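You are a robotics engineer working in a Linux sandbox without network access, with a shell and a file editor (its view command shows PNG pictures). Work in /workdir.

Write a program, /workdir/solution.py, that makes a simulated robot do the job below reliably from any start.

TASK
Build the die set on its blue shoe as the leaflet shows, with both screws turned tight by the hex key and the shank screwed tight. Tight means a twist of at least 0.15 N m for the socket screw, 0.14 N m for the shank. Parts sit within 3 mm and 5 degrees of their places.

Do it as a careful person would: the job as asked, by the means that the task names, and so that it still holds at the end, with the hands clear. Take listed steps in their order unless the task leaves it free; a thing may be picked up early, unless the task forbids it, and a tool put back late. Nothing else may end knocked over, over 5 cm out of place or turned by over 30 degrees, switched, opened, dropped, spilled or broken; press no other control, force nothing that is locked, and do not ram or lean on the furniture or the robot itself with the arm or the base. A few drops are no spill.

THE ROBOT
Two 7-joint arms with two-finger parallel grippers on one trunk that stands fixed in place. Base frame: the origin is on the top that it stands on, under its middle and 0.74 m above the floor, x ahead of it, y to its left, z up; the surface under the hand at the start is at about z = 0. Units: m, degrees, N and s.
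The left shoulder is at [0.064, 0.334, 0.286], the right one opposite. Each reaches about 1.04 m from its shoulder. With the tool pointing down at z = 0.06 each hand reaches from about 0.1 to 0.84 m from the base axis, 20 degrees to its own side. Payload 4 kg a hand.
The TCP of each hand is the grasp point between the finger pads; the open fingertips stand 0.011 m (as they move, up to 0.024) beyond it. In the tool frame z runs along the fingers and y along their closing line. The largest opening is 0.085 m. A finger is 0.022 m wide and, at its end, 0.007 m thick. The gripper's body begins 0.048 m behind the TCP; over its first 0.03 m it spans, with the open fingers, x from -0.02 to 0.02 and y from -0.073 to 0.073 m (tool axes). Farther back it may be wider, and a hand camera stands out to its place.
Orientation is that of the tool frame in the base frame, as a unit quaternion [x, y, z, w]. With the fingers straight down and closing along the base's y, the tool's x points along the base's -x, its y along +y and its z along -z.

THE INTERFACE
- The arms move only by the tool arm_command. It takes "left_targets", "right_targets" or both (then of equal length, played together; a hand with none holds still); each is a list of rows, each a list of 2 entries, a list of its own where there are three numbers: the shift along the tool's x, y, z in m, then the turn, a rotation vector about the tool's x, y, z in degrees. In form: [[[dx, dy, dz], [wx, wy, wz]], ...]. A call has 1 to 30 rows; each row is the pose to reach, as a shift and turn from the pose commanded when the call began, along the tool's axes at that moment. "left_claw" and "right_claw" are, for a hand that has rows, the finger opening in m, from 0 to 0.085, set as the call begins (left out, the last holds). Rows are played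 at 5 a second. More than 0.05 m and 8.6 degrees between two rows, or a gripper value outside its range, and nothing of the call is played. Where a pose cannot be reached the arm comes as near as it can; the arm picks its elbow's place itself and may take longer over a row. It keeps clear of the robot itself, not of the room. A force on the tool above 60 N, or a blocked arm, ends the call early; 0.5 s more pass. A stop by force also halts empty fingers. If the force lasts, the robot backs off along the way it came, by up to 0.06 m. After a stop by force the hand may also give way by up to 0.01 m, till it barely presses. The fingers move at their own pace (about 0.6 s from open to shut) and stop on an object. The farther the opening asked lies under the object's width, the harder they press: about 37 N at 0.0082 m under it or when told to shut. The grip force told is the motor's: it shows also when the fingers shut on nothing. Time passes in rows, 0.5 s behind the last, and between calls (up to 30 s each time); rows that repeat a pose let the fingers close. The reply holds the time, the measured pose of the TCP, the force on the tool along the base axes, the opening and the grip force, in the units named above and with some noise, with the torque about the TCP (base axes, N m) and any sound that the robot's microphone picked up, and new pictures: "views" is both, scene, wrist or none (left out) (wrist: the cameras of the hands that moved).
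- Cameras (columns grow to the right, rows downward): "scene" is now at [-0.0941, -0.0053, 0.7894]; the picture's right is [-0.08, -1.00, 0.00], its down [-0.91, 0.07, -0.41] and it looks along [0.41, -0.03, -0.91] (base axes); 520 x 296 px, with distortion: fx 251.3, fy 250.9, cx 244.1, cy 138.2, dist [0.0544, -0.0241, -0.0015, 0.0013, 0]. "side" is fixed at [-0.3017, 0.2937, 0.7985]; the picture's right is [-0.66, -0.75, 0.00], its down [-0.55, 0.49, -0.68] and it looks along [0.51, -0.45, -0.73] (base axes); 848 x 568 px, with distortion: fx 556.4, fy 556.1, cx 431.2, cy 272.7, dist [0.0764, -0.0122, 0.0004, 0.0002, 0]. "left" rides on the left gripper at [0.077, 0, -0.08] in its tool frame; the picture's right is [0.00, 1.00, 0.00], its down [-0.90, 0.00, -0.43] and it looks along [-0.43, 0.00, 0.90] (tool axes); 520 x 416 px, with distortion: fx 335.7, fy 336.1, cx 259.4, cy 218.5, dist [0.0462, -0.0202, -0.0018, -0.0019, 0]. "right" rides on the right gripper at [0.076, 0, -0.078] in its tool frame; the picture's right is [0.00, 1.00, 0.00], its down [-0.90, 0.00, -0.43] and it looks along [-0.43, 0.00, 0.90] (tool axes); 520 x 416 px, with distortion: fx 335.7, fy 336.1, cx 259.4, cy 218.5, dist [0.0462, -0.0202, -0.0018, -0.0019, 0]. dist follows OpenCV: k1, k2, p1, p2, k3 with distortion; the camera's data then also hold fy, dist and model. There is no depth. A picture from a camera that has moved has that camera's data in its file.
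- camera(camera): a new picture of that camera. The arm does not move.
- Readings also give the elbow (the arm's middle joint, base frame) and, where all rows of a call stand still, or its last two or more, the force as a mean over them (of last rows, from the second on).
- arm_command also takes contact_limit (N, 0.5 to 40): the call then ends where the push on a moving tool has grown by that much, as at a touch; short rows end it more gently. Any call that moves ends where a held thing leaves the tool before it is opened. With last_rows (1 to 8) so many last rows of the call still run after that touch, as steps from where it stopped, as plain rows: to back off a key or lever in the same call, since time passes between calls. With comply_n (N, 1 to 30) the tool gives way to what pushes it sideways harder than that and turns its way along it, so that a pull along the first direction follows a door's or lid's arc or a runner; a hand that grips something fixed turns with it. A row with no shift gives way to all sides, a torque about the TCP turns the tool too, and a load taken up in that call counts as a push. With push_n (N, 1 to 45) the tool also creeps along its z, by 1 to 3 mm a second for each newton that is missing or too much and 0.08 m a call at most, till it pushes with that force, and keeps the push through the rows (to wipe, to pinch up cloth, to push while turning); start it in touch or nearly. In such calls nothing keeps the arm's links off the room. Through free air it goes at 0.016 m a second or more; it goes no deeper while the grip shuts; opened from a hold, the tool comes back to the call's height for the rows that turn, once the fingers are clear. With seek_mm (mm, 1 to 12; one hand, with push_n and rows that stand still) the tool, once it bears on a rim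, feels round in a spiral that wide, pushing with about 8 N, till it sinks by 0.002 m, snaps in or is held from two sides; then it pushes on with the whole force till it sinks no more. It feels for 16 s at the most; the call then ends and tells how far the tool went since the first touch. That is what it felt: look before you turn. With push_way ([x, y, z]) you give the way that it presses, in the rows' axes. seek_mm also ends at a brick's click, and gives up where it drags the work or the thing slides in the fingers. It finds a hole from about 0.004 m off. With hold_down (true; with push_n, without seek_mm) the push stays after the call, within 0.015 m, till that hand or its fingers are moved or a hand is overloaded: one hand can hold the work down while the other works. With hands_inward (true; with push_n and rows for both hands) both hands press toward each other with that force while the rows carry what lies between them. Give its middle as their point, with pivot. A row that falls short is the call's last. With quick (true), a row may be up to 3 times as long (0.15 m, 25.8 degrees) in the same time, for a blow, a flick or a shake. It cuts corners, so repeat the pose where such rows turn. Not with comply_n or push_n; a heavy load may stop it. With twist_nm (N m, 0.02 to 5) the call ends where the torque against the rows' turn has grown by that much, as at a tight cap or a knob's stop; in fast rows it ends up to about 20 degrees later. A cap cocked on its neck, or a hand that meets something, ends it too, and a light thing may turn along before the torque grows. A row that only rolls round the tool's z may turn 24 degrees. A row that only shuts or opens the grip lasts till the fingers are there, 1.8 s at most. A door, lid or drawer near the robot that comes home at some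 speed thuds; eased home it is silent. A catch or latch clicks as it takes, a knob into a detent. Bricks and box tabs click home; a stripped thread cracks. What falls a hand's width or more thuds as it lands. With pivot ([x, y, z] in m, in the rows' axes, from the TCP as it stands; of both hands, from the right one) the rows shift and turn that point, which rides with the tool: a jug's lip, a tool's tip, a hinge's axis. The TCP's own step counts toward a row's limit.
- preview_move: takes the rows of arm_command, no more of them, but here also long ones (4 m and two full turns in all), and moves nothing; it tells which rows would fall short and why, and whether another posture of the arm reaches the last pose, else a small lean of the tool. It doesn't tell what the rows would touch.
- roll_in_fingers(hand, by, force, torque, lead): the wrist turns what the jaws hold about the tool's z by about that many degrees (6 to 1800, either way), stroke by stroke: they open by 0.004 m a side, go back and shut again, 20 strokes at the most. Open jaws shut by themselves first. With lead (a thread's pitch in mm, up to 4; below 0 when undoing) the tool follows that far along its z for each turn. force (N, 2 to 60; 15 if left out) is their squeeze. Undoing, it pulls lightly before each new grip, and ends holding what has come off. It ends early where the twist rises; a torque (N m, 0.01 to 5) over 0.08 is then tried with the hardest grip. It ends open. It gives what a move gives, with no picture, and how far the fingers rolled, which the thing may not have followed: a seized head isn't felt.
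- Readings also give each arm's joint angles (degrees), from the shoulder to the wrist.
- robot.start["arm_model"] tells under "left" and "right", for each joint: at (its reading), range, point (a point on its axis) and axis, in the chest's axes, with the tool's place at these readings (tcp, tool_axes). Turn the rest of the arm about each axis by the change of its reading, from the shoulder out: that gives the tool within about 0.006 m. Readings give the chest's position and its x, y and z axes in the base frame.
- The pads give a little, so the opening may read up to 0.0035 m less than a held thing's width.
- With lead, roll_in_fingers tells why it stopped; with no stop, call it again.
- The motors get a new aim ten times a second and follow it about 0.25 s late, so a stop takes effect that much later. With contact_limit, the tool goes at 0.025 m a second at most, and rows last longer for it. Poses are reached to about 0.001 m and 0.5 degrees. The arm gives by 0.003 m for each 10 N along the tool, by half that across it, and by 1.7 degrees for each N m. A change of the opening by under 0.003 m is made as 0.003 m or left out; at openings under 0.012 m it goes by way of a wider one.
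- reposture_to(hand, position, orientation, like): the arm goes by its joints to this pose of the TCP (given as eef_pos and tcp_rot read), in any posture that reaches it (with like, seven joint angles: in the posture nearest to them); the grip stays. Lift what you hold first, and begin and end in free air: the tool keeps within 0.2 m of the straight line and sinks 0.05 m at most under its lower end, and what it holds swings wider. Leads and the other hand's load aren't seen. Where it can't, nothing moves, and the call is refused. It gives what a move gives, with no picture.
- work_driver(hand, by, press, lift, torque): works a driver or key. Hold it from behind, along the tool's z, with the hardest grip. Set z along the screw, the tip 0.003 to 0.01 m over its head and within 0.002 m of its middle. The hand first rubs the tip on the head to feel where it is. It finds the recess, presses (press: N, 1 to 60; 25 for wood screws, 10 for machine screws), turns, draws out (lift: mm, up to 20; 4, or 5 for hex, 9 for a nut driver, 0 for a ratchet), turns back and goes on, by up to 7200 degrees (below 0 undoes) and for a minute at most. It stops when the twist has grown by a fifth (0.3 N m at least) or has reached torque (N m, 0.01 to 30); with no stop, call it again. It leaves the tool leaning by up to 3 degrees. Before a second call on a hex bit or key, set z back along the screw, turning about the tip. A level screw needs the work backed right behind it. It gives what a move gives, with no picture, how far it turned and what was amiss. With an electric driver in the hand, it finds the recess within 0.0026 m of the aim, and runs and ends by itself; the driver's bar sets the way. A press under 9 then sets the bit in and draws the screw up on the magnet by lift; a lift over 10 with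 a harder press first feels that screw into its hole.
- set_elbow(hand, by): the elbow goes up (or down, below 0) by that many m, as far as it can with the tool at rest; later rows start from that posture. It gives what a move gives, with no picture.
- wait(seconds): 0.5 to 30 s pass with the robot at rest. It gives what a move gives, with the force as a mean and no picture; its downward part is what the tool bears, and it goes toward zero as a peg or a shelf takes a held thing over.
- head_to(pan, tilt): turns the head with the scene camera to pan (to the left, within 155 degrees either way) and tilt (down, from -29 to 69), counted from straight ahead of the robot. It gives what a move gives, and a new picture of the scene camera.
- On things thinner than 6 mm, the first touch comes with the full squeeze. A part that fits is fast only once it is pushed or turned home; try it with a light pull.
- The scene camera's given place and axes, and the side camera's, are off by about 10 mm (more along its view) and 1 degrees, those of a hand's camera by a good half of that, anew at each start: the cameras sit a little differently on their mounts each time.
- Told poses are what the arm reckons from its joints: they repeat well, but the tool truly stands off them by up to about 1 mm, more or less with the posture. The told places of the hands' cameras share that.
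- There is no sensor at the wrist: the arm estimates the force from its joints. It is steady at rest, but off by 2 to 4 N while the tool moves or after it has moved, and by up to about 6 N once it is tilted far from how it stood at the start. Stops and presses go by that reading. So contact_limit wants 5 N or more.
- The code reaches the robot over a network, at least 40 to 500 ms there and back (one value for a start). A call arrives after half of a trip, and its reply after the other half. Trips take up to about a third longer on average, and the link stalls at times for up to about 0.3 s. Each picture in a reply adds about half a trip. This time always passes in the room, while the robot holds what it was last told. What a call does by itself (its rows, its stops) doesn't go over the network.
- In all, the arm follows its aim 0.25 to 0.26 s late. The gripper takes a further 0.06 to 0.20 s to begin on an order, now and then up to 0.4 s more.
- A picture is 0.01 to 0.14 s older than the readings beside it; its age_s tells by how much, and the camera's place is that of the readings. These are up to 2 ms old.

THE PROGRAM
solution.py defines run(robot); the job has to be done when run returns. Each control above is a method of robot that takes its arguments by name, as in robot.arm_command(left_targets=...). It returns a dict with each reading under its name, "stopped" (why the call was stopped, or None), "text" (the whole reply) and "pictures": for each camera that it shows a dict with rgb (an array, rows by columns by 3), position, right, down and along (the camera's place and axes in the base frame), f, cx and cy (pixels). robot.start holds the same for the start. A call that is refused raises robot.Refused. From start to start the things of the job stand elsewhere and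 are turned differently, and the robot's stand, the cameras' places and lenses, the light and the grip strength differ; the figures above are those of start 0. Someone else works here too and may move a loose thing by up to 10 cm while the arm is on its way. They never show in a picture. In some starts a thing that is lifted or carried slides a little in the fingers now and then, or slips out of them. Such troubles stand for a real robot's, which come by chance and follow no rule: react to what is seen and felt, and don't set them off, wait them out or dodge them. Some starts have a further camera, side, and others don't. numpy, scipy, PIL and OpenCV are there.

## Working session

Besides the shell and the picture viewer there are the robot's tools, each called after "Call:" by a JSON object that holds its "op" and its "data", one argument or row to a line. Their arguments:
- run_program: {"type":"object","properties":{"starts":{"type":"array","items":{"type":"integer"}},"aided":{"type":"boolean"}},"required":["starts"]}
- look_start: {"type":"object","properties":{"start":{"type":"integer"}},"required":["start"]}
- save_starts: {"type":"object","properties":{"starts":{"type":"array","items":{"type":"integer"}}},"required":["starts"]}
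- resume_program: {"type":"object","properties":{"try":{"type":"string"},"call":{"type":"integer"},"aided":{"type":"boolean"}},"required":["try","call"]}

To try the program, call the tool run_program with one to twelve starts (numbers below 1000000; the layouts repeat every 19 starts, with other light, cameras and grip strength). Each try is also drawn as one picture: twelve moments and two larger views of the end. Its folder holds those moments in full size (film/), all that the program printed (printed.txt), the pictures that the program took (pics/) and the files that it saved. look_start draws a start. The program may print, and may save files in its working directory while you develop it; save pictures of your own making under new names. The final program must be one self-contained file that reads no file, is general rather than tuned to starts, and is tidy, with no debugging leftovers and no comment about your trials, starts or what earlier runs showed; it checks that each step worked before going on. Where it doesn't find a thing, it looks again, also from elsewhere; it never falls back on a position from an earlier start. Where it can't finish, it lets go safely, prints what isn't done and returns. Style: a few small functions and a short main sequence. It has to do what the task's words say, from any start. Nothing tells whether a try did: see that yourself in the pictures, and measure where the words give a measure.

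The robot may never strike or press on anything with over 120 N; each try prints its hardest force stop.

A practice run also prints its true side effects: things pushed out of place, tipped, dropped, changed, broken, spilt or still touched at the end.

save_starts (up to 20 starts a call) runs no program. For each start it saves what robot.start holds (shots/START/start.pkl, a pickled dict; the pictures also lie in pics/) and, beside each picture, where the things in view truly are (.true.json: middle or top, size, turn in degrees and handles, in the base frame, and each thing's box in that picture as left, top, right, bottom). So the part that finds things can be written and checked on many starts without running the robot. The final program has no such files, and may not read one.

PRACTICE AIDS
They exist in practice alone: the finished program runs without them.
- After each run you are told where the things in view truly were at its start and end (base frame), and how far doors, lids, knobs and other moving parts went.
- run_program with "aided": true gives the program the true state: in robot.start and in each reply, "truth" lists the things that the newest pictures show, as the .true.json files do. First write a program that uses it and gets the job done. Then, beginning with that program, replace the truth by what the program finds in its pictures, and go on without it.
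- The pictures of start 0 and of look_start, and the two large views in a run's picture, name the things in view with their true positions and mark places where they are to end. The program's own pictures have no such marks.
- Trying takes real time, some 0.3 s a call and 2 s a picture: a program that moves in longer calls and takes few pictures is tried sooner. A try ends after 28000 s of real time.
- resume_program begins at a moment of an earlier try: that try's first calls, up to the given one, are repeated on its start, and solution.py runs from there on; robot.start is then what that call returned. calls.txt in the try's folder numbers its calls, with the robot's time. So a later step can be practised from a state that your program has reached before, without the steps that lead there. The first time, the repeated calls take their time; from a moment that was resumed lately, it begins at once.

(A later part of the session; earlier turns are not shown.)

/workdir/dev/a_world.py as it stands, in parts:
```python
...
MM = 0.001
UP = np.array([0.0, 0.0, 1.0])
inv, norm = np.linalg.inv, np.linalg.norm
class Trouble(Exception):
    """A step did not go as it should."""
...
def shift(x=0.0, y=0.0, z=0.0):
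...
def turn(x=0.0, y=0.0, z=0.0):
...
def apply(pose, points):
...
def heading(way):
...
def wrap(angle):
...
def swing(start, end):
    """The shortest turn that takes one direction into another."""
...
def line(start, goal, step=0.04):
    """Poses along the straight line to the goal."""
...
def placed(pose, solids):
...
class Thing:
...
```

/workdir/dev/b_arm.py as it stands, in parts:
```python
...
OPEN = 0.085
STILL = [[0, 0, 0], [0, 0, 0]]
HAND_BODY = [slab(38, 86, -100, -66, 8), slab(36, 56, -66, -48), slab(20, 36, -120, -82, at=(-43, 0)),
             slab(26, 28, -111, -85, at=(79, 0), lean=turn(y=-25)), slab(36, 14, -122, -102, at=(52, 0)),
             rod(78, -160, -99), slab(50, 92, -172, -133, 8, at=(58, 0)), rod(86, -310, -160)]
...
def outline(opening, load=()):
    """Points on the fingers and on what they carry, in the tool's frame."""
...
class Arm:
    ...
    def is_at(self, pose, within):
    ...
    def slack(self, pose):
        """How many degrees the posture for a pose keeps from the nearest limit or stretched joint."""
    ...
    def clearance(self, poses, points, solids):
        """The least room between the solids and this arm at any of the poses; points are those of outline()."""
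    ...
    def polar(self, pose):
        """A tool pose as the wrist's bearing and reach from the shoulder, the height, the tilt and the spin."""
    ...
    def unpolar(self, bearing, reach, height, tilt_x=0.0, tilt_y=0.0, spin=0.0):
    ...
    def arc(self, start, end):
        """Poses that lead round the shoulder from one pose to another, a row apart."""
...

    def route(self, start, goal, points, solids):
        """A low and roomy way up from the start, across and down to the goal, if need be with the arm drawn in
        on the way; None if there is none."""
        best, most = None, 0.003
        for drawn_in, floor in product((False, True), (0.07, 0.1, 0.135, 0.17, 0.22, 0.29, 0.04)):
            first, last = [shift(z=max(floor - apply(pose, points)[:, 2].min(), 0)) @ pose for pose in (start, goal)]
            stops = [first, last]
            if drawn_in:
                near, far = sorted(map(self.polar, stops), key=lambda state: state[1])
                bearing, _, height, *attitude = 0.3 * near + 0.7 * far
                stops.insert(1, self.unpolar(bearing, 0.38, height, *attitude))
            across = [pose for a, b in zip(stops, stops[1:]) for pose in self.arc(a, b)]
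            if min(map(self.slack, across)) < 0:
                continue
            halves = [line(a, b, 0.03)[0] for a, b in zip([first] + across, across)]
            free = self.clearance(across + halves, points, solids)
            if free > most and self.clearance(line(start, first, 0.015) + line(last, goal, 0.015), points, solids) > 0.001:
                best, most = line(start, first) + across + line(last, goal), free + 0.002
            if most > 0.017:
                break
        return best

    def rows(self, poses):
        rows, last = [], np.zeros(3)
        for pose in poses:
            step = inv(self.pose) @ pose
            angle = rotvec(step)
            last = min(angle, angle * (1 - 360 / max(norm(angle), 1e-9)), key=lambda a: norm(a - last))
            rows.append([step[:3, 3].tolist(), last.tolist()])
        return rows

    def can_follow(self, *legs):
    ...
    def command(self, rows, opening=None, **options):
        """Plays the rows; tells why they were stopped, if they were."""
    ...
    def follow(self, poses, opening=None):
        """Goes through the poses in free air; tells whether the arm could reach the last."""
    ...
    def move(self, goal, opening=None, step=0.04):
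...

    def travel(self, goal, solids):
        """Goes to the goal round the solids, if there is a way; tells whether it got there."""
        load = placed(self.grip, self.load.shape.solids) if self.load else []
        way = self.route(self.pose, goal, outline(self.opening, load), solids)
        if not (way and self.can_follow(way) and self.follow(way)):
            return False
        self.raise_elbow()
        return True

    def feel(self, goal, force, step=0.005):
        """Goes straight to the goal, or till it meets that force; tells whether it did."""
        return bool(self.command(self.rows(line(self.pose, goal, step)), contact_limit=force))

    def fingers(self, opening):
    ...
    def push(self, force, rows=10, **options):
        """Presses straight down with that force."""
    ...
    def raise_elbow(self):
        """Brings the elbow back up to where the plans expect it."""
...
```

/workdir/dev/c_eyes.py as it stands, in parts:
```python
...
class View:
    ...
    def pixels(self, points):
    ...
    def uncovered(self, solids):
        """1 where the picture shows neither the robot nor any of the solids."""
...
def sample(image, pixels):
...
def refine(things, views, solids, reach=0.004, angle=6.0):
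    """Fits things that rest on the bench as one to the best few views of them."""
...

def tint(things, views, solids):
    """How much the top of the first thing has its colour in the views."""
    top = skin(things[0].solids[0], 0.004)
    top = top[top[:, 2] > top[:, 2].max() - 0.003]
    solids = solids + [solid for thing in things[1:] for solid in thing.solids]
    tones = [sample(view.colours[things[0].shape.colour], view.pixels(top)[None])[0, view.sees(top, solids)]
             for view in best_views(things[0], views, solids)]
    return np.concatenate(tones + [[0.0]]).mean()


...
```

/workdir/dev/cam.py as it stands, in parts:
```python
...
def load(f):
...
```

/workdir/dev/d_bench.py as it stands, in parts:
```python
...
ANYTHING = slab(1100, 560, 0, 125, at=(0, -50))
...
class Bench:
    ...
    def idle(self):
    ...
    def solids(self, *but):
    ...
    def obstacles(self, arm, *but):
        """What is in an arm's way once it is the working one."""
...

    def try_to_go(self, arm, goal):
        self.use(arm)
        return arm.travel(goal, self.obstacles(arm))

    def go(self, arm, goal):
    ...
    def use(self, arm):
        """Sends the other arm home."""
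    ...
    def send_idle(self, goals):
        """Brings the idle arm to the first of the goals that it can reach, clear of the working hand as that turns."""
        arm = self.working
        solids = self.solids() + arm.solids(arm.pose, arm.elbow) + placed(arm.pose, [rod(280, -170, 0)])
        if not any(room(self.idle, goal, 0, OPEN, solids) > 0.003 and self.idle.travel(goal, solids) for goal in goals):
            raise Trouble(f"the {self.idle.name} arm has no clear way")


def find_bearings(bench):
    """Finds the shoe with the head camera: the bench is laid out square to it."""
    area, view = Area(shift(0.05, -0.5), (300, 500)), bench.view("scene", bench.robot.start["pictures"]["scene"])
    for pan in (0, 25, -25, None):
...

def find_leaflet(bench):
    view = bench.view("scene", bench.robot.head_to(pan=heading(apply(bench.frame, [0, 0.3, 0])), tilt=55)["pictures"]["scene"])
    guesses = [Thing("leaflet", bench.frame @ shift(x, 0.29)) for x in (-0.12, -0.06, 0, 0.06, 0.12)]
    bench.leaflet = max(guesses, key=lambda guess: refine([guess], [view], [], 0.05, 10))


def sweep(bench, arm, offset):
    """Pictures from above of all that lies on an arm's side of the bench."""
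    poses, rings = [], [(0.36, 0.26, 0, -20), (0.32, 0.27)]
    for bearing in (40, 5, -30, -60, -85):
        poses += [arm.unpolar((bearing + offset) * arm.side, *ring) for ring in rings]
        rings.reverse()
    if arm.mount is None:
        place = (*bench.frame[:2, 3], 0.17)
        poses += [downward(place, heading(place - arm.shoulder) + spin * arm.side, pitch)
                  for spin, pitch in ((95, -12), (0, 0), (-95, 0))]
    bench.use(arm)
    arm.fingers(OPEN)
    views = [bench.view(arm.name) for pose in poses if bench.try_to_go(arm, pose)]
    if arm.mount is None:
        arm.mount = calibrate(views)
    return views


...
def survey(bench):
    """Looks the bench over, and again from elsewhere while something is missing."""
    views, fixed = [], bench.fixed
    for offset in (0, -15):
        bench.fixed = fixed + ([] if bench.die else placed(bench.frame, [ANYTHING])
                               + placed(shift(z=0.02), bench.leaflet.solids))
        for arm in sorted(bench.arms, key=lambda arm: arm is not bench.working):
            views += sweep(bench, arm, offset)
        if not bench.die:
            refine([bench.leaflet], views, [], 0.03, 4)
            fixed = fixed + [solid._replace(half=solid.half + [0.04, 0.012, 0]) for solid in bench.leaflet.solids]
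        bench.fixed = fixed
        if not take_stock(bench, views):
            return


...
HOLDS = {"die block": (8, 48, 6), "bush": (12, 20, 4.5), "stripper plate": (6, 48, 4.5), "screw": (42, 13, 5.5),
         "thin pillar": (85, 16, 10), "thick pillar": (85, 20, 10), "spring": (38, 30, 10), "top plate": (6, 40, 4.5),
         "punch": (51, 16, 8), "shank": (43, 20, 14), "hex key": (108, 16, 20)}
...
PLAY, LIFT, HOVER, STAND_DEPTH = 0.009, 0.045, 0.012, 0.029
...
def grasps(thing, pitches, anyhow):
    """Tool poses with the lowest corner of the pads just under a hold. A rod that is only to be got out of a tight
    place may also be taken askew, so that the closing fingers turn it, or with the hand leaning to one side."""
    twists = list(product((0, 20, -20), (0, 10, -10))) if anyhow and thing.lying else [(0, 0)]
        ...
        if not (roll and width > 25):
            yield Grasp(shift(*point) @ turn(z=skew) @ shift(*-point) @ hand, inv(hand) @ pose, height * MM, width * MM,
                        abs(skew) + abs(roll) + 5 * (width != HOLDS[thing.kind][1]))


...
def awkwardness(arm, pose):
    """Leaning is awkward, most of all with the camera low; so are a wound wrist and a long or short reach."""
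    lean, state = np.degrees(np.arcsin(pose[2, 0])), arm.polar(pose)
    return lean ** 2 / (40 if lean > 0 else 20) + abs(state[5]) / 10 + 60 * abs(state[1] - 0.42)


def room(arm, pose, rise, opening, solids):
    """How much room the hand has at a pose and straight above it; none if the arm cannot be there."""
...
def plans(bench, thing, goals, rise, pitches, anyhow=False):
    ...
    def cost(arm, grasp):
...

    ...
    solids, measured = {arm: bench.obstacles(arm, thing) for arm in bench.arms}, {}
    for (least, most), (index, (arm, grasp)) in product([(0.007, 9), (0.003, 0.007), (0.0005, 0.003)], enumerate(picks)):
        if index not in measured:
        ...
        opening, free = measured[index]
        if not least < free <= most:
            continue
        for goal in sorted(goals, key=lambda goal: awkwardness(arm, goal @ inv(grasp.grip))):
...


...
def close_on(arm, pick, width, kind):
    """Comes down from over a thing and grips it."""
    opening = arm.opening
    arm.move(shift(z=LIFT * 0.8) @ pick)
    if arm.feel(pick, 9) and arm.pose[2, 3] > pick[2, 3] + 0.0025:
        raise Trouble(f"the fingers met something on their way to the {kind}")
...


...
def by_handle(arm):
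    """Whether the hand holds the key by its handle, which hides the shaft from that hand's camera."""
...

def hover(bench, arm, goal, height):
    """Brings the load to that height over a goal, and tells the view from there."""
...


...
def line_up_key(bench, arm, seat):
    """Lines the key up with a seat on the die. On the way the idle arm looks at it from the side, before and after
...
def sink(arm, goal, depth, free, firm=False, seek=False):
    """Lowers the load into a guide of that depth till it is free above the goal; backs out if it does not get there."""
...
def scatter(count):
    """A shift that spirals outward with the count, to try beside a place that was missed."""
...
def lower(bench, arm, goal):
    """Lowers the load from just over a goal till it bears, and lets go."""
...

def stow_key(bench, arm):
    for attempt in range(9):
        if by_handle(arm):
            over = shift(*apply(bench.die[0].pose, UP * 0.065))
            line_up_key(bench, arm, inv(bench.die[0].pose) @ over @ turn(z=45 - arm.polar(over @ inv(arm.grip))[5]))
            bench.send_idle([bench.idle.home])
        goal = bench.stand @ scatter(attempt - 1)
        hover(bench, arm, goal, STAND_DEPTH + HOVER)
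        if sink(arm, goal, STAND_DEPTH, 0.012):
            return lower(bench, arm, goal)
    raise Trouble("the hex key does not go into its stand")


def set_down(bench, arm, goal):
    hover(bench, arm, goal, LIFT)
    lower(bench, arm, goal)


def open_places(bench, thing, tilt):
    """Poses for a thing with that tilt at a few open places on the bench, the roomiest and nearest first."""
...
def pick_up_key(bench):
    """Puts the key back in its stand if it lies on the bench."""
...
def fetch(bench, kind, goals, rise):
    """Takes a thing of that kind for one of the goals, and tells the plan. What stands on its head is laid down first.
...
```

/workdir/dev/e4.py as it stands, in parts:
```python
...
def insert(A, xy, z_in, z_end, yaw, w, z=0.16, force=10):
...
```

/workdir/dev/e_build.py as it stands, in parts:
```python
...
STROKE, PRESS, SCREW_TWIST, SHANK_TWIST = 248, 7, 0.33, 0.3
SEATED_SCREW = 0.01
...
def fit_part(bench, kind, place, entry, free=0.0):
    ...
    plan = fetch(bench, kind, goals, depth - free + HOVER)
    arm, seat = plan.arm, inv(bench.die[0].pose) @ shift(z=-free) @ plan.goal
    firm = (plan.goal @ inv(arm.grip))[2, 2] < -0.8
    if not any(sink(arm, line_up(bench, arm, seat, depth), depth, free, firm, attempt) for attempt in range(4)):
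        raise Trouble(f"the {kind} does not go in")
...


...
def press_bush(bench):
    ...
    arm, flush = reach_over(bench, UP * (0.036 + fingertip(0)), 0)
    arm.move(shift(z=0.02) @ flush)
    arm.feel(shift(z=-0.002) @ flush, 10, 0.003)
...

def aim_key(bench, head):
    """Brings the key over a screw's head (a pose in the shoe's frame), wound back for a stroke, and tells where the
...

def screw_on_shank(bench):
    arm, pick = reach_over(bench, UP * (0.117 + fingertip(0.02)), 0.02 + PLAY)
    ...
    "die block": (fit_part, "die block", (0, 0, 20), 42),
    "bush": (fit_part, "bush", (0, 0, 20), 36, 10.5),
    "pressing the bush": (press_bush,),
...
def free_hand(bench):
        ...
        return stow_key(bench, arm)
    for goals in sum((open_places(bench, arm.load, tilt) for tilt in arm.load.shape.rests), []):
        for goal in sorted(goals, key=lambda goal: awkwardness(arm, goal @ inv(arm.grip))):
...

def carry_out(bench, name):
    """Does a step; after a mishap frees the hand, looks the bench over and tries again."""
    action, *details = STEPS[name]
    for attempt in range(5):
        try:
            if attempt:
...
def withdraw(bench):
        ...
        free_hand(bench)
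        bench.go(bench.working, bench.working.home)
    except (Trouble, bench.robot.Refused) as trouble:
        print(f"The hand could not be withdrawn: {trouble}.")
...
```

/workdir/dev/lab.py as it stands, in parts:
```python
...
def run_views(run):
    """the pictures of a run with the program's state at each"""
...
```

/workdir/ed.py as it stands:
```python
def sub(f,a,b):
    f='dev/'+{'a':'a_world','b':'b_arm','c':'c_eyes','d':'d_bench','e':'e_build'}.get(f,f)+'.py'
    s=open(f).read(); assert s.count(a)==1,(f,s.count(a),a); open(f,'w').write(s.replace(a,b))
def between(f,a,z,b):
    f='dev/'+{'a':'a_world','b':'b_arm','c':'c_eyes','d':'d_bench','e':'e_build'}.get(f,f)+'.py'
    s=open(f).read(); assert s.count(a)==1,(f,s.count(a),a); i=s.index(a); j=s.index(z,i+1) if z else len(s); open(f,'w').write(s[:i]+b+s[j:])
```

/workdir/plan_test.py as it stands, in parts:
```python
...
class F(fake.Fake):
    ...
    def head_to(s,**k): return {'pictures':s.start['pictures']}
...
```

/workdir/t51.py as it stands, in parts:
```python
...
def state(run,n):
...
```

```bash
cd /workdir; cp -r dev old21; python3 - <<'E'
from ed import *
# leaflet
sub('c','def tint(things, views, solids):','''def fit_leaflet(leaflet, views, reach, angle):
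    """Moves the leaflet to where the views show white paper just inside its rim, and none just outside."""
    sheet, along, ends = leaflet.shape.solids[0], np.linspace(-1, 1, 15), np.ones(15)
    rim = np.c_[np.r_[along, along, ends, -ends], np.zeros(60), np.r_[ends, -ends, along, along]]
    images = [np.dstack([view.rgb[..., 2], view.uncovered([])]) for view in views]
    for scale in (1, 0.3, 0.1):
        bands = apply(sheet.frame, np.concatenate([rim * (sheet.half + side * scale * reach / 7) for side in (-1, 1)]))
        poses = [leaflet.pose @ shift(x * reach, y * reach) @ turn(z=yaw * angle)
                 for x, y, yaw in product(np.linspace(-scale, scale, 11), repeat=3)]
        points, contrast = np.array([apply(pose, bands) for pose in poses]), 0
        for view, image in zip(views, images):
            inside, outside = np.split(sample(image, view.pixels(points)), 2, axis=1)
            contrast += ((inside - outside)[..., 0] * (inside * outside)[..., 1]).sum(1)
        leaflet.pose = poses[contrast.argmax()]


def tint(things, views, solids):''')
between('d','def find_leaflet(bench):','def sweep(','''def find_leaflet(bench):
    bench.leaflet = Thing("leaflet", bench.frame @ shift(y=0.29))
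    reply = bench.robot.head_to(pan=heading(bench.leaflet.middle), tilt=55)
    fit_leaflet(bench.leaflet, [bench.view("scene", reply["pictures"]["scene"])], 0.14, 12)


''')
sub('d','''            refine([bench.leaflet], views, [], 0.03, 4)
            fixed = fixed + [solid._replace(half=solid.half + [0.04, 0.012, 0]) for solid in bench.leaflet.solids]''','''            fit_leaflet(bench.leaflet, views, 0.04, 4)
            fixed = fixed + [solid._replace(half=solid.half + [0.01, 0.002, 0]) for solid in bench.leaflet.solids]''')
E
cat > t55.py <<'E'
import sys; sys.path.insert(0,'dev')
from lab import *
for run in sys.argv[1:]:
    A=run_views(run); k=[i for i,v in enumerate(A) if v.caller=='take'][0]; V=[v for v in A[:k] if v.cam!='scene'][:24]; b=A[k].bench
    S=[v for v in A[:k] if v.cam=='scene'][-1]; lf=[t for t in A[0].truth+[t for v in A[:k] for t in v.truth]+b.robot.start['truth'] if t['name']=='leaflet'][0]
    L=Thing('leaflet',b.frame@shift(y=0.29)); out=[]
    for W,r,a in (([S],0.14,12),(V,0.04,4)):
        t0=time.time(); fit_leaflet(L,W,r,a); out+=[np.round(((L.pose[:3,3]-lf['centre'])@turn(z=lf['yaw'])[:3,:3])[:2]*1000+[0,29.5]),round(wrap(heading(L.pose[:,0])-lf['yaw']),1),round(time.time()-t0,1)]
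    print(run,*out,flush=True)
E
(timeout 500 python3 t55.py $(cd runs; ls -d 021*) > pa.txt 2>&1 & timeout 500 python3 t55.py $(cd runs; ls -d 017*) > pb.txt 2>&1; wait); cat pa.txt pb.txt
```

```text
021_start31 [ 4. -2.] 0.1 0.1 [1. 0.] -0.2 0.7
017_start31 [ 4. -2.] 0.6 0.1 [1. 0.] 0.2 0.7
017_start32 [-7. 21.] 0.3 0.1 [-1.  3.] 0.0 0.6
```

```bash
cd /workdir; (timeout 560 python3 t55.py 021_start34 021_start44 021_start45 021_start46 021_start47 021_start48 > pa.txt 2>&1; echo rc $?) ; cat pa.txt; free -m
```

```text
rc 0
021_start34 [-12.  20.] 1.3 0.1 [1. 1.] 0.2 0.8
021_start44 [ 7. 23.] 1.3 0.1 [-2.  1.] 0.1 0.8
021_start45 [-9. 21.] -0.6 0.1 [-0.  1.] 0.1 0.9
021_start46 [-28.   3.] -2.1 0.1 [-1.  1.] -0.4 0.9
021_start47 [ 8. 18.] -0.7 0.1 [-3.  3.] -0.0 0.8
021_start48 [-4. 24.] -1.5 0.1 [-0.  1.] -0.3 0.9
               total        used        free      shared  buff/cache   available
Mem:            3984         375        3571          13         266        3609
Swap:              0           0           0
```

```bash
cd /workdir; python3 - <<'E'
from ed import *
sub('d','''        bench.fixed = fixed + ([] if bench.die else placed(bench.frame, [ANYTHING])
                               + placed(shift(z=0.02), bench.leaflet.solids))''','''        if not bench.die:
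            unsure = placed(bench.leaflet.pose @ shift(0, -0.02, 0.01), bench.leaflet.shape.solids)
            bench.fixed = fixed + unsure + placed(bench.frame, [ANYTHING])''')
# routes
between('b','    def route(self, start, goal, points, solids):','    def rows(self, poses):','''    def courses(self, start, goal, points, roundabout):
        """The poses at which a way may bend: straight over the start, maybe one with the arm drawn in, and
        straight over the goal. Roundabout ones are picked by chance."""
        for drawn_in, floor in product((False, True), (0.07, 0.1, 0.135, 0.17, 0.22, 0.29, 0.04)):
            floors = CHANCE.uniform(0.02, 0.25, 2) if roundabout else (floor, floor)
            stops = [shift(z=max(low - apply(pose, points)[:, 2].min(), 0)) @ pose
                     for pose, low in zip((start, goal), floors)]
            near, far = sorted(map(self.polar, stops), key=lambda state: state[1])
            middle = near + (far - near) * (CHANCE.random(6) if roundabout else 0.7)
            if roundabout:
                middle[1:3] = CHANCE.uniform((0.3, 0.12), (0.55, 0.42))
                middle[3:] *= CHANCE.random(3) < 0.7
            else:
                middle[1] = 0.38
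            yield [stops[0], self.unpolar(*middle), stops[1]] if drawn_in or roundabout else stops

    def route(self, start, goal, points, solids, roundabout=False):
        """A roomy way up from the start, across and down to the goal; None if there is none."""
        best, most, tightest = None, 0.003, min(self.clearance([start], points, solids) - 0.001, 0.001)
        for stops in self.courses(start, goal, points, roundabout):
            across = [pose for a, b in zip(stops, stops[1:]) for pose in self.arc(a, b)]
            if min(map(self.slack, across)) < min(self.slack(start), 0):
                continue
            halves = [line(a, b, 0.03)[0] for a, b in zip(stops[:1] + across, across)]
            free = self.clearance(across + halves, points, solids)
            if (free > most and self.clearance(line(start, stops[0], 0.015), points, solids) > tightest
                    and self.clearance(line(stops[-1], goal, 0.015), points, solids) > 0.001):
                best, most = line(start, stops[0]) + across + line(stops[-1], goal), free + 0.002
            if most > 0.017:
                break
        return best

''')
between('b','    def travel(self, goal, solids):','    def feel(','''    def travel(self, goal, solids):
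        """Goes to the goal round the solids, if there is a way; tells whether it got there."""
        points = outline(self.opening, placed(self.grip, self.load.shape.solids) if self.load else [])
        if self.slack(goal) > 0 and self.clearance([goal], points, solids) > 0.001:
            for attempt in range(10):
                way = self.route(self.pose, goal, points, solids, roundabout=attempt > 0)
                if way and self.can_follow(way) and self.follow(way):
                    self.raise_elbow()
                    return True
        return False

''')
sub('b','STILL = [[0, 0, 0], [0, 0, 0]]\n','STILL = [[0, 0, 0], [0, 0, 0]]\nCHANCE = np.random.default_rng(0)\n')
# grasps
sub('d','''                        abs(skew) + abs(roll) + 5 * (width != HOLDS[thing.kind][1]))''','''                        abs(skew) / 2 + abs(roll) * (4 if width < 12 else 1) + 5 * (width != HOLDS[thing.kind][1]))''')
sub('d','[(0.007, 9), (0.003, 0.007), (0.0005, 0.003)]','[(0.006, 9), (0.002, 0.006), (-9, 0.002)]')
sub('d','        if not least < free <= most:\n','        if free < 0.0005 or not least < free - grasp.bother / 5 * MM <= most:\n')
sub('d','''    return lean ** 2 / (40 if lean > 0 else 20) + abs(state[5]) / 10 + 60 * abs(state[1] - 0.42)''','''    return lean ** 2 / (40 if lean > 0 else 20) + abs(spin) / 10 + 60 * abs(reach - 0.42) + 300 * max(reach - 0.6, 0)''')
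sub('d','lean, state = np.degrees(np.arcsin(pose[2, 0])), arm.polar(pose)','lean, (_, reach, *_, spin) = np.degrees(np.arcsin(pose[2, 0])), arm.polar(pose)')
sub('d','''    """Comes down from over a thing and grips it."""''','''    """Comes down from over a thing and grips it; for a thin one the fingertips go right down to the bench."""''')
sub('d','    if arm.feel(pick, 9) and','    if arm.feel(shift(z=-0.0025 * (width < 0.012)) @ pick, 9) and')
# bring
sub('d','def hover(bench, arm, goal, height):','''def bring(bench, arm, goals, rise):
    """Brings the load to that height over the first of the goals that it can be put at; tells which."""
    for goal in goals:
        pose = goal @ inv(arm.grip)
        if (room(arm, pose, rise, arm.opening + PLAY, bench.obstacles(arm)) > 0
                and bench.try_to_go(arm, shift(z=rise) @ pose)):
            return goal
    raise Trouble(f"the {arm.load.kind} cannot be brought to its place")


def easiest(arm, goals):
    return sorted(goals, key=lambda goal: awkwardness(arm, goal @ inv(arm.grip)))


def hover(bench, arm, goal, height):''')
between('d','def stow_key(bench, arm):','def set_down(','''def stow_key(bench, arm):
    for attempt in range(9):
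        stand, rise = bench.stand @ scatter(attempt - 1), STAND_DEPTH + HOVER
        if by_handle(arm):
            over = shift(*apply(bench.die[0].pose, UP * 0.065))
            line_up_key(bench, arm, inv(bench.die[0].pose) @ over @ turn(z=45 - arm.polar(over @ inv(arm.grip))[5]))
            if not bench.try_to_go(arm, shift(z=rise) @ stand @ inv(arm.grip)):
                bench.dismiss_idle()
        goal = bring(bench, arm, [stand @ turn(z=yaw) for yaw in (0, 20, -20, 180, 160, -160)], rise)
        hover(bench, arm, goal, rise)
        if sink(arm, goal, STAND_DEPTH, 0.012):
            return lower(bench, arm, goal)
    raise Trouble("the hex key does not go into its stand")


''')
sub('d','''            raise Trouble(f"the {self.idle.name} arm has no clear way")
''','''            raise Trouble(f"the {self.idle.name} arm has no clear way")

    def dismiss_idle(self):
        if not self.idle.is_at(self.idle.home, 0.01):
            self.send_idle([self.idle.home])
''')
sub('d','''    def try_to_go(self, arm, goal):
        self.use(arm)
        return arm.travel(goal, self.obstacles(arm))''','''    def try_to_go(self, arm, goal):
        self.use(arm)
        return arm.is_at(goal, 0.001) or arm.travel(goal, self.obstacles(arm))''')
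# build
sub('e','''    arm, seat = plan.arm, inv(bench.die[0].pose) @ shift(z=-free) @ plan.goal
    firm = (plan.goal @ inv(arm.grip))[2, 2] < -0.8
''','''    arm = plan.arm
    goal = bring(bench, arm, [plan.goal] + easiest(arm, goals), depth - free + HOVER)
    seat, firm = inv(bench.die[0].pose) @ shift(z=-free) @ goal, arm.pose[2, 2] < -0.8
''')
sub('e','"bush": (fit_part, "bush", (0, 0, 20), 36, 10.5)','"bush": (fit_part, "bush", (0, 0, 20), 36, 13.5)')
sub('e','    arm.move(shift(z=0.02) @ flush)','    arm.move(shift(z=0.022) @ flush)')
between('e','def aim_key(bench, head):','def screw_on_shank(','''def slant(arm):
    """By how many degrees the load's axis is off the fingers'."""
    return np.degrees(np.arccos(min(-arm.grip[2, 2], 1)))


def aim_key(bench, head):
    """Brings the key over a screw's head (a pose in the shoe's frame), wound back for a stroke, and tells where the
    head is. A key that has tilted far in the fingers is taken anew from its stand."""
    for _ in range(6):
        pose = bench.die[0].pose @ head
        if not bench.working.load:
            pick_up_key(bench)
            fetch(bench, "hex key", [pose @ turn(z=yaw) for yaw in range(0, 360, 20)], HOVER + 0.005)
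        arm = bench.working
        goal = line_up_key(bench, arm, head @ turn(z=STROKE / 2 - arm.polar(pose @ inv(arm.grip))[5]))
        if slant(arm) < 15:
            return goal
        stow_key(bench, arm)
    raise Trouble("the hex key does not stay straight in the fingers")


def straighten_key(arm):
    """Swings the hand, with an eased grip, about the key's handle till it is in line with the key, which the screw
    holds by its tip."""
    handle = apply(arm.grip, UP * arm.hold)
    grip = shift(*handle) @ swing(arm.grip[:3, 2], -UP) @ shift(*-handle) @ arm.grip
    arm.fingers(arm.opening - 0.001)
    arm.move(arm.load.pose @ inv(grip), step=0.0002)
    arm.grip = grip
    arm.fingers(0)


def drive(bench, screw):
    """Turns a screw with the key, stroke by stroke under a light press, till it has twice stopped by its twist.
    A stroke is a little over four sixths of a turn, so that the key drops into the socket again early in the next."""
    head, stops = inv(bench.die[0].pose) @ shift(*screw.pose[:3, 3] + UP * screw.height), 0
    for stroke in range(28):
        goal, arm = aim_key(bench, head @ scatter(stroke - 16)), bench.working
        arm.move(shift(z=0.004) @ goal @ inv(arm.grip), step=0.005)
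        arm.push(PRESS, 8)
        tip = shift(z=arm.load.pose[2, 3] - goal[2, 3]) @ goal
        rows = arm.rows([tip @ turn(z=-angle) @ inv(arm.grip) for angle in np.linspace(0, STROKE, 31)[1:]])
        stopped = arm.command(rows, push_n=PRESS, twist_nm=SCREW_TWIST)
        deep = -0.0065 < arm.load.pose[2, 3] - SEATED_SCREW - screw.height < -0.002
        stops += "torque" in stopped and deep and slant(arm) < 6
        if slant(arm) > 2.5:
            straighten_key(arm)
        arm.move(shift(z=goal[2, 3] + HOVER - arm.load.pose[2, 3]) @ arm.pose, step=0.01)
        if stops == 2:
            screw.pose = shift(z=SEATED_SCREW - screw.pose[2, 3]) @ screw.pose
            return
    raise Trouble("a screw does not come tight")


def tighten_screws(bench):
    for screw in [thing for thing in bench.die if thing.kind == "screw"]:
        if screw.pose[2, 3] > SEATED_SCREW + 0.001:
            drive(bench, screw)
    if bench.working.load:
        stow_key(bench, bench.working)
    bench.dismiss_idle()
    pick_up_key(bench)


''')
between('e','    for goals in sum((open_places(bench, arm.load, tilt)','def carry_out(','''    goals = [goal for tilt in arm.load.shape.rests for poses in open_places(bench, arm.load, tilt)
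             for goal in easiest(arm, poses)]
    set_down(bench, arm, bring(bench, arm, goals, LIFT))


''')
sub('e','    for attempt in range(5):\n        try:','    for attempt in range(7):\n        try:')
sub('e','''        bench.go(bench.working, bench.working.home)
''','''        bench.dismiss_idle()
        bench.go(bench.working, bench.working.home)
''')
E
sed -i 's/globals()\[.refine.\]=lambda \*a:0.3/globals()["refine"]=globals()["fit_leaflet"]=lambda *a:0.3/' plan_test.py
grep -n "def survey" -A18 dev/d_bench.py
(timeout 570 python3 plan_test.py 0 2 3 4 5 6 7 8 9 > pa.txt 2>&1 & timeout 570 python3 plan_test.py 10 11 12 13 14 15 16 17 18 1 > pb.txt 2>&1; wait); cat pa.txt pb.txt | sed -E 's/(, )?(die blo|bush|thin pi|thick p|spring|top pla|punch|shank|strippe) [lr]-?0>-?0,/,/g' | cut -c1-400
```

```text
147:def survey(bench):
148-    """Looks the bench over, and again from elsewhere while something is missing."""
149-    views, fixed = [], bench.fixed
150-    for offset in (0, -15):
151-        if not bench.die:
152-            unsure = placed(bench.leaflet.pose @ shift(0, -0.02, 0.01), bench.leaflet.shape.solids)
153-            bench.fixed = fixed + unsure + placed(bench.frame, [ANYTHING])
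154-        for arm in sorted(bench.arms, key=lambda arm: arm is not bench.working):
155-            views += sweep(bench, arm, offset)
156-        if not bench.die:
157-            fit_leaflet(bench.leaflet, views, 0.04, 4)
158-            fixed = fixed + [solid._replace(half=solid.half + [0.01, 0.002, 0]) for solid in bench.leaflet.solids]
159-        bench.fixed = fixed
160-        if not take_stock(bench, views):
161-            return
162-
163-
164-# ---------------------------------------------------------------- taking and setting down
165-
0 28s 2163 rows 24 views, die blo l15>15, strippe r-15>-15b5.0, screw r-40>46, screw l-10>-10b20.0, screw l-30>56, hex key r0>0, POST l pitch 65 d 0.20 slack 22, home, thin pi l15>15, thick p l15>15, spring l0>-0 r6.1, , , shank l10>10, shank l-40>66, shank l0>0
2 21s 1931 rows 24 views, die blo r0>-0b5.0, strippe l15>15, screw l0>-0b10.0, screw l-30>56, screw r-20>66 r6.4, hex key r0>0, POST l pitch 65 d 0.20 slack 16, home, , , , top pla r15>15, , shank l-30>76, shank l0>0
3 25s 1892 rows 24 views, die blo l0>0b5.0, strippe l15>15, screw l-20>66, screw l0>0b5.0, screw l-30>56, hex key r0>-0, POST l pitch 65 d 0.20 slack 18, home, , , , , , , shank r-30>76, shank r0>0
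4 39s 2184 rows 24 views, die blo r15>15, , screw r-40>46 r2.4, screw l0>0b10.0 r0.8, screw l-30>56, hex key r0>-0, POST l pitch 65 d 0.20 slack 16, home, , , spring r-15>-15, , punch l-40>46, shank r-40>66, shank l0>-0
5 28s 1970 rows 24 views, die blo l15>15, strippe r-15>-15 r6.3, screw r-30>56, screw r0>-0b10.0 r1.1, screw r-30>56, hex key r0>0, POST l pitch 65 d 0.20 slack 16, home, , spring r15>15, , , shank r-30>76, shank l0>-0
6 29s 2064 rows 24 views, die blo r15>15, , screw l20>20b5.0, screw l-30>56, screw l-30>56 r5.9, hex key r0>0, POST l pitch 65 d 0.20 slack 16, home, , , , , , , shank l-30>61, shank l0>-0
7 25s 1959 rows 24 views, die blo l0>-0b5.0, , screw l10>10b5.0, screw l-30>56 r6.7, screw l-30>56 r1.0, hex key r0>0, POST l pitch 65 d 0.20 slack 20, home, , , , , , shank r0>-0b5.0, shank r-40>66, shank l0>-0
8 19s 1914 rows 24 views, bush r15>15, screw l-20>66, screw l0>-0b5.0, screw l-30>56, hex key l0>0, POST r pitch 65 d 0.25 slack 23, home, , spring r15>15, , , shank l-30>76, shank l0>0
9 21s 1955 rows 24 views, , , screw r-30>56, screw r-10>-10b5.0, screw r-20>66, hex key r0>0, POST l pitch 65 d 0.20 slack 18, home, , , , , , shank l0>-0b5.0, shank l-40>66, shank l0>0
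10 24s 2074 rows 24 views, , , screw l-30>56, screw l-10>-10b15.0, screw l-30>56 r2.3, hex key r0>0, POST l pitch 65 d 0.20 slack 15, home, , , , , , shank l10>10, shank l-30>76, shank l0>-0
11 31s 1929 rows 24 views, , strippe r15>15, screw l0>0b5.0, screw l-30>56, screw l-20>66, hex key l0>0, POST r pitch 65 d 0.25 slack 23, home, , spring r40>40, , , shank l-30>76, shank l0>-0
12 38s 2095 rows 24 views, die blo l0>0b5.0, strippe r15>15b5.0, screw l10>10, screw l-30>56, screw l0>0b5.0 r3.9, screw r-30>56, hex key r0>0, POST l pitch 65 d 0.20 slack 20, home, , , , , , shank r0>0b5.0, shank r-30>76, shank r0>-0
13 19s 1949 rows 24 views, die blo r15>15, strippe l0>0b5.0, screw l0>0b5.0, screw l-30>56, screw l0>0b5.0, screw r-30>56, hex key r0>0, POST l pitch 65 d 0.20 slack 15, home, , , , , , shank l-40>66, shank l0>0
14 23s 2080 rows 24 views, , , screw r-30>56, screw r-10>-10, screw l-30>56, hex key r0>0, POST l pitch 65 d 0.20 slack 18, home, , , , , , , shank l-40>66, shank l0>0
15 18s 2015 rows 24 views, die blo r0>0b5.0, strippe r15>15, screw l20>20b10.0, screw r-30>56, screw l-20>66, hex key r0>0, POST l pitch 65 d 0.20 slack 20, home, , , , , , shank r-30>76, shank r0>0
16 24s 2175 rows 24 views, die blo r15>15, , screw l10>10b5.0, screw r-30>56, screw l-10>-10b15.0, screw l40>-46, hex key r0>0, POST l pitch 65 d 0.20 slack 16, home, , spring r30>30, , punch l15>15, shank r-30>76 r5.8, shank l0>-0
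17 15s 2023 rows 24 views, , , screw l-20>66, screw l10>10b15.0, screw r-30>56, hex key r0>0, POST l pitch 65 d 0.20 slack 14, home, , spring r15>15, top pla l15>15, shank r50>-56, shank r0>0
18 25s 2198 rows 24 views, , , screw l10>10, screw l-30>56, screw r0>0b5.0, screw l-30>56, hex key r0>0, POST l pitch 65 d 0.20 slack 14, home, , , , top pla l15>15, , shank l-30>76, shank l0>-0
1 198s 2058 rows 21 views, bush l0>0 r6.8, strippe l15>15, screw l0>-0b15.0 r0.8, screw l-20>66, screw l40>40b15.0, screw l-30>56, hex key l0>0, POST r pitch -35 d 0.30 slack 21, home, , , , , , , shank l-30>76, shank l0>0
```

```bash
cd /workdir; ls; wc -l dev/*.py; cat build.py
```

```text
build.py
dev
ed.py
fix6.pkl
held17.pkl
keylog.py
klog.py
mont.py
old17
old21
pa.txt
pb.txt
pics
plan_test.py
runs
sh_a.pkl
sh_b.pkl
shots
solution.py
start0
t1.py
t10.py
t11.py
t12.py
t13.py
t14.py
t15.py
t16.py
t17.py
t18.py
t19.py
t2.py
t20.py
t21.py
t22.py
t23.py
t24.py
t25.py
t26.py
t3.py
t30.py
t31.py
t32.py
t33.py
t34.py
t35.py
t36.py
t37.py
t38.py
t39.py
t4.py
t40.py
t41.py
t42.py
t43.py
t44.py
t45.py
t46.py
t47.py
t48.py
t49.py
t5.py
t50.py
t51.py
t52.py
t53.py
t54.py
t55.py
t6.py
t7.py
t8.py
t9.py
tools_truth.py
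v
   183 dev/a_world.py
   237 dev/b_arm.py
    37 dev/base0.py
    67 dev/base1.py
   288 dev/c_eyes.py
    62 dev/cam.py
   500 dev/d_bench.py
    27 dev/e1.py
    35 dev/e2.py
    46 dev/e3.py
    87 dev/e4.py
    38 dev/e5.py
    57 dev/e6.py
    22 dev/e7.py
   212 dev/e_build.py
    19 dev/extra.py
    28 dev/extra_head.py
    27 dev/fake.py
    73 dev/lab.py
    87 dev/wrap.py
  2132 total
"""python3 build.py final | dev [stop=STEP] [resume=RUN:STEP]"""
import sys, glob, pickle
core='\n\n\n'.join(open(p).read().strip() for p in sorted(glob.glob('dev/[a-e]_*.py')))+'\n'
if sys.argv[1]=='final': open('solution.py','w').write(core)
else:
    o=dict(a.split('=',1) for a in sys.argv[2:]); res=tuple(o['resume'].split(':')) if 'resume' in o else None
    open('solution.py','w').write(core+f"\n\nSTOP_AT={o.get('stop')!r}\nRESUME={res!r}\nEXTRA={open('dev/extra.py').read()!r}\n"+open('dev/wrap.py').read())
    if res: print('call',pickle.load(open(f"runs/{res[0]}/state_{res[1].replace(' ','_')}.pkl",'rb'))['n'])
compile(open('solution.py').read(),'solution.py','exec')
```

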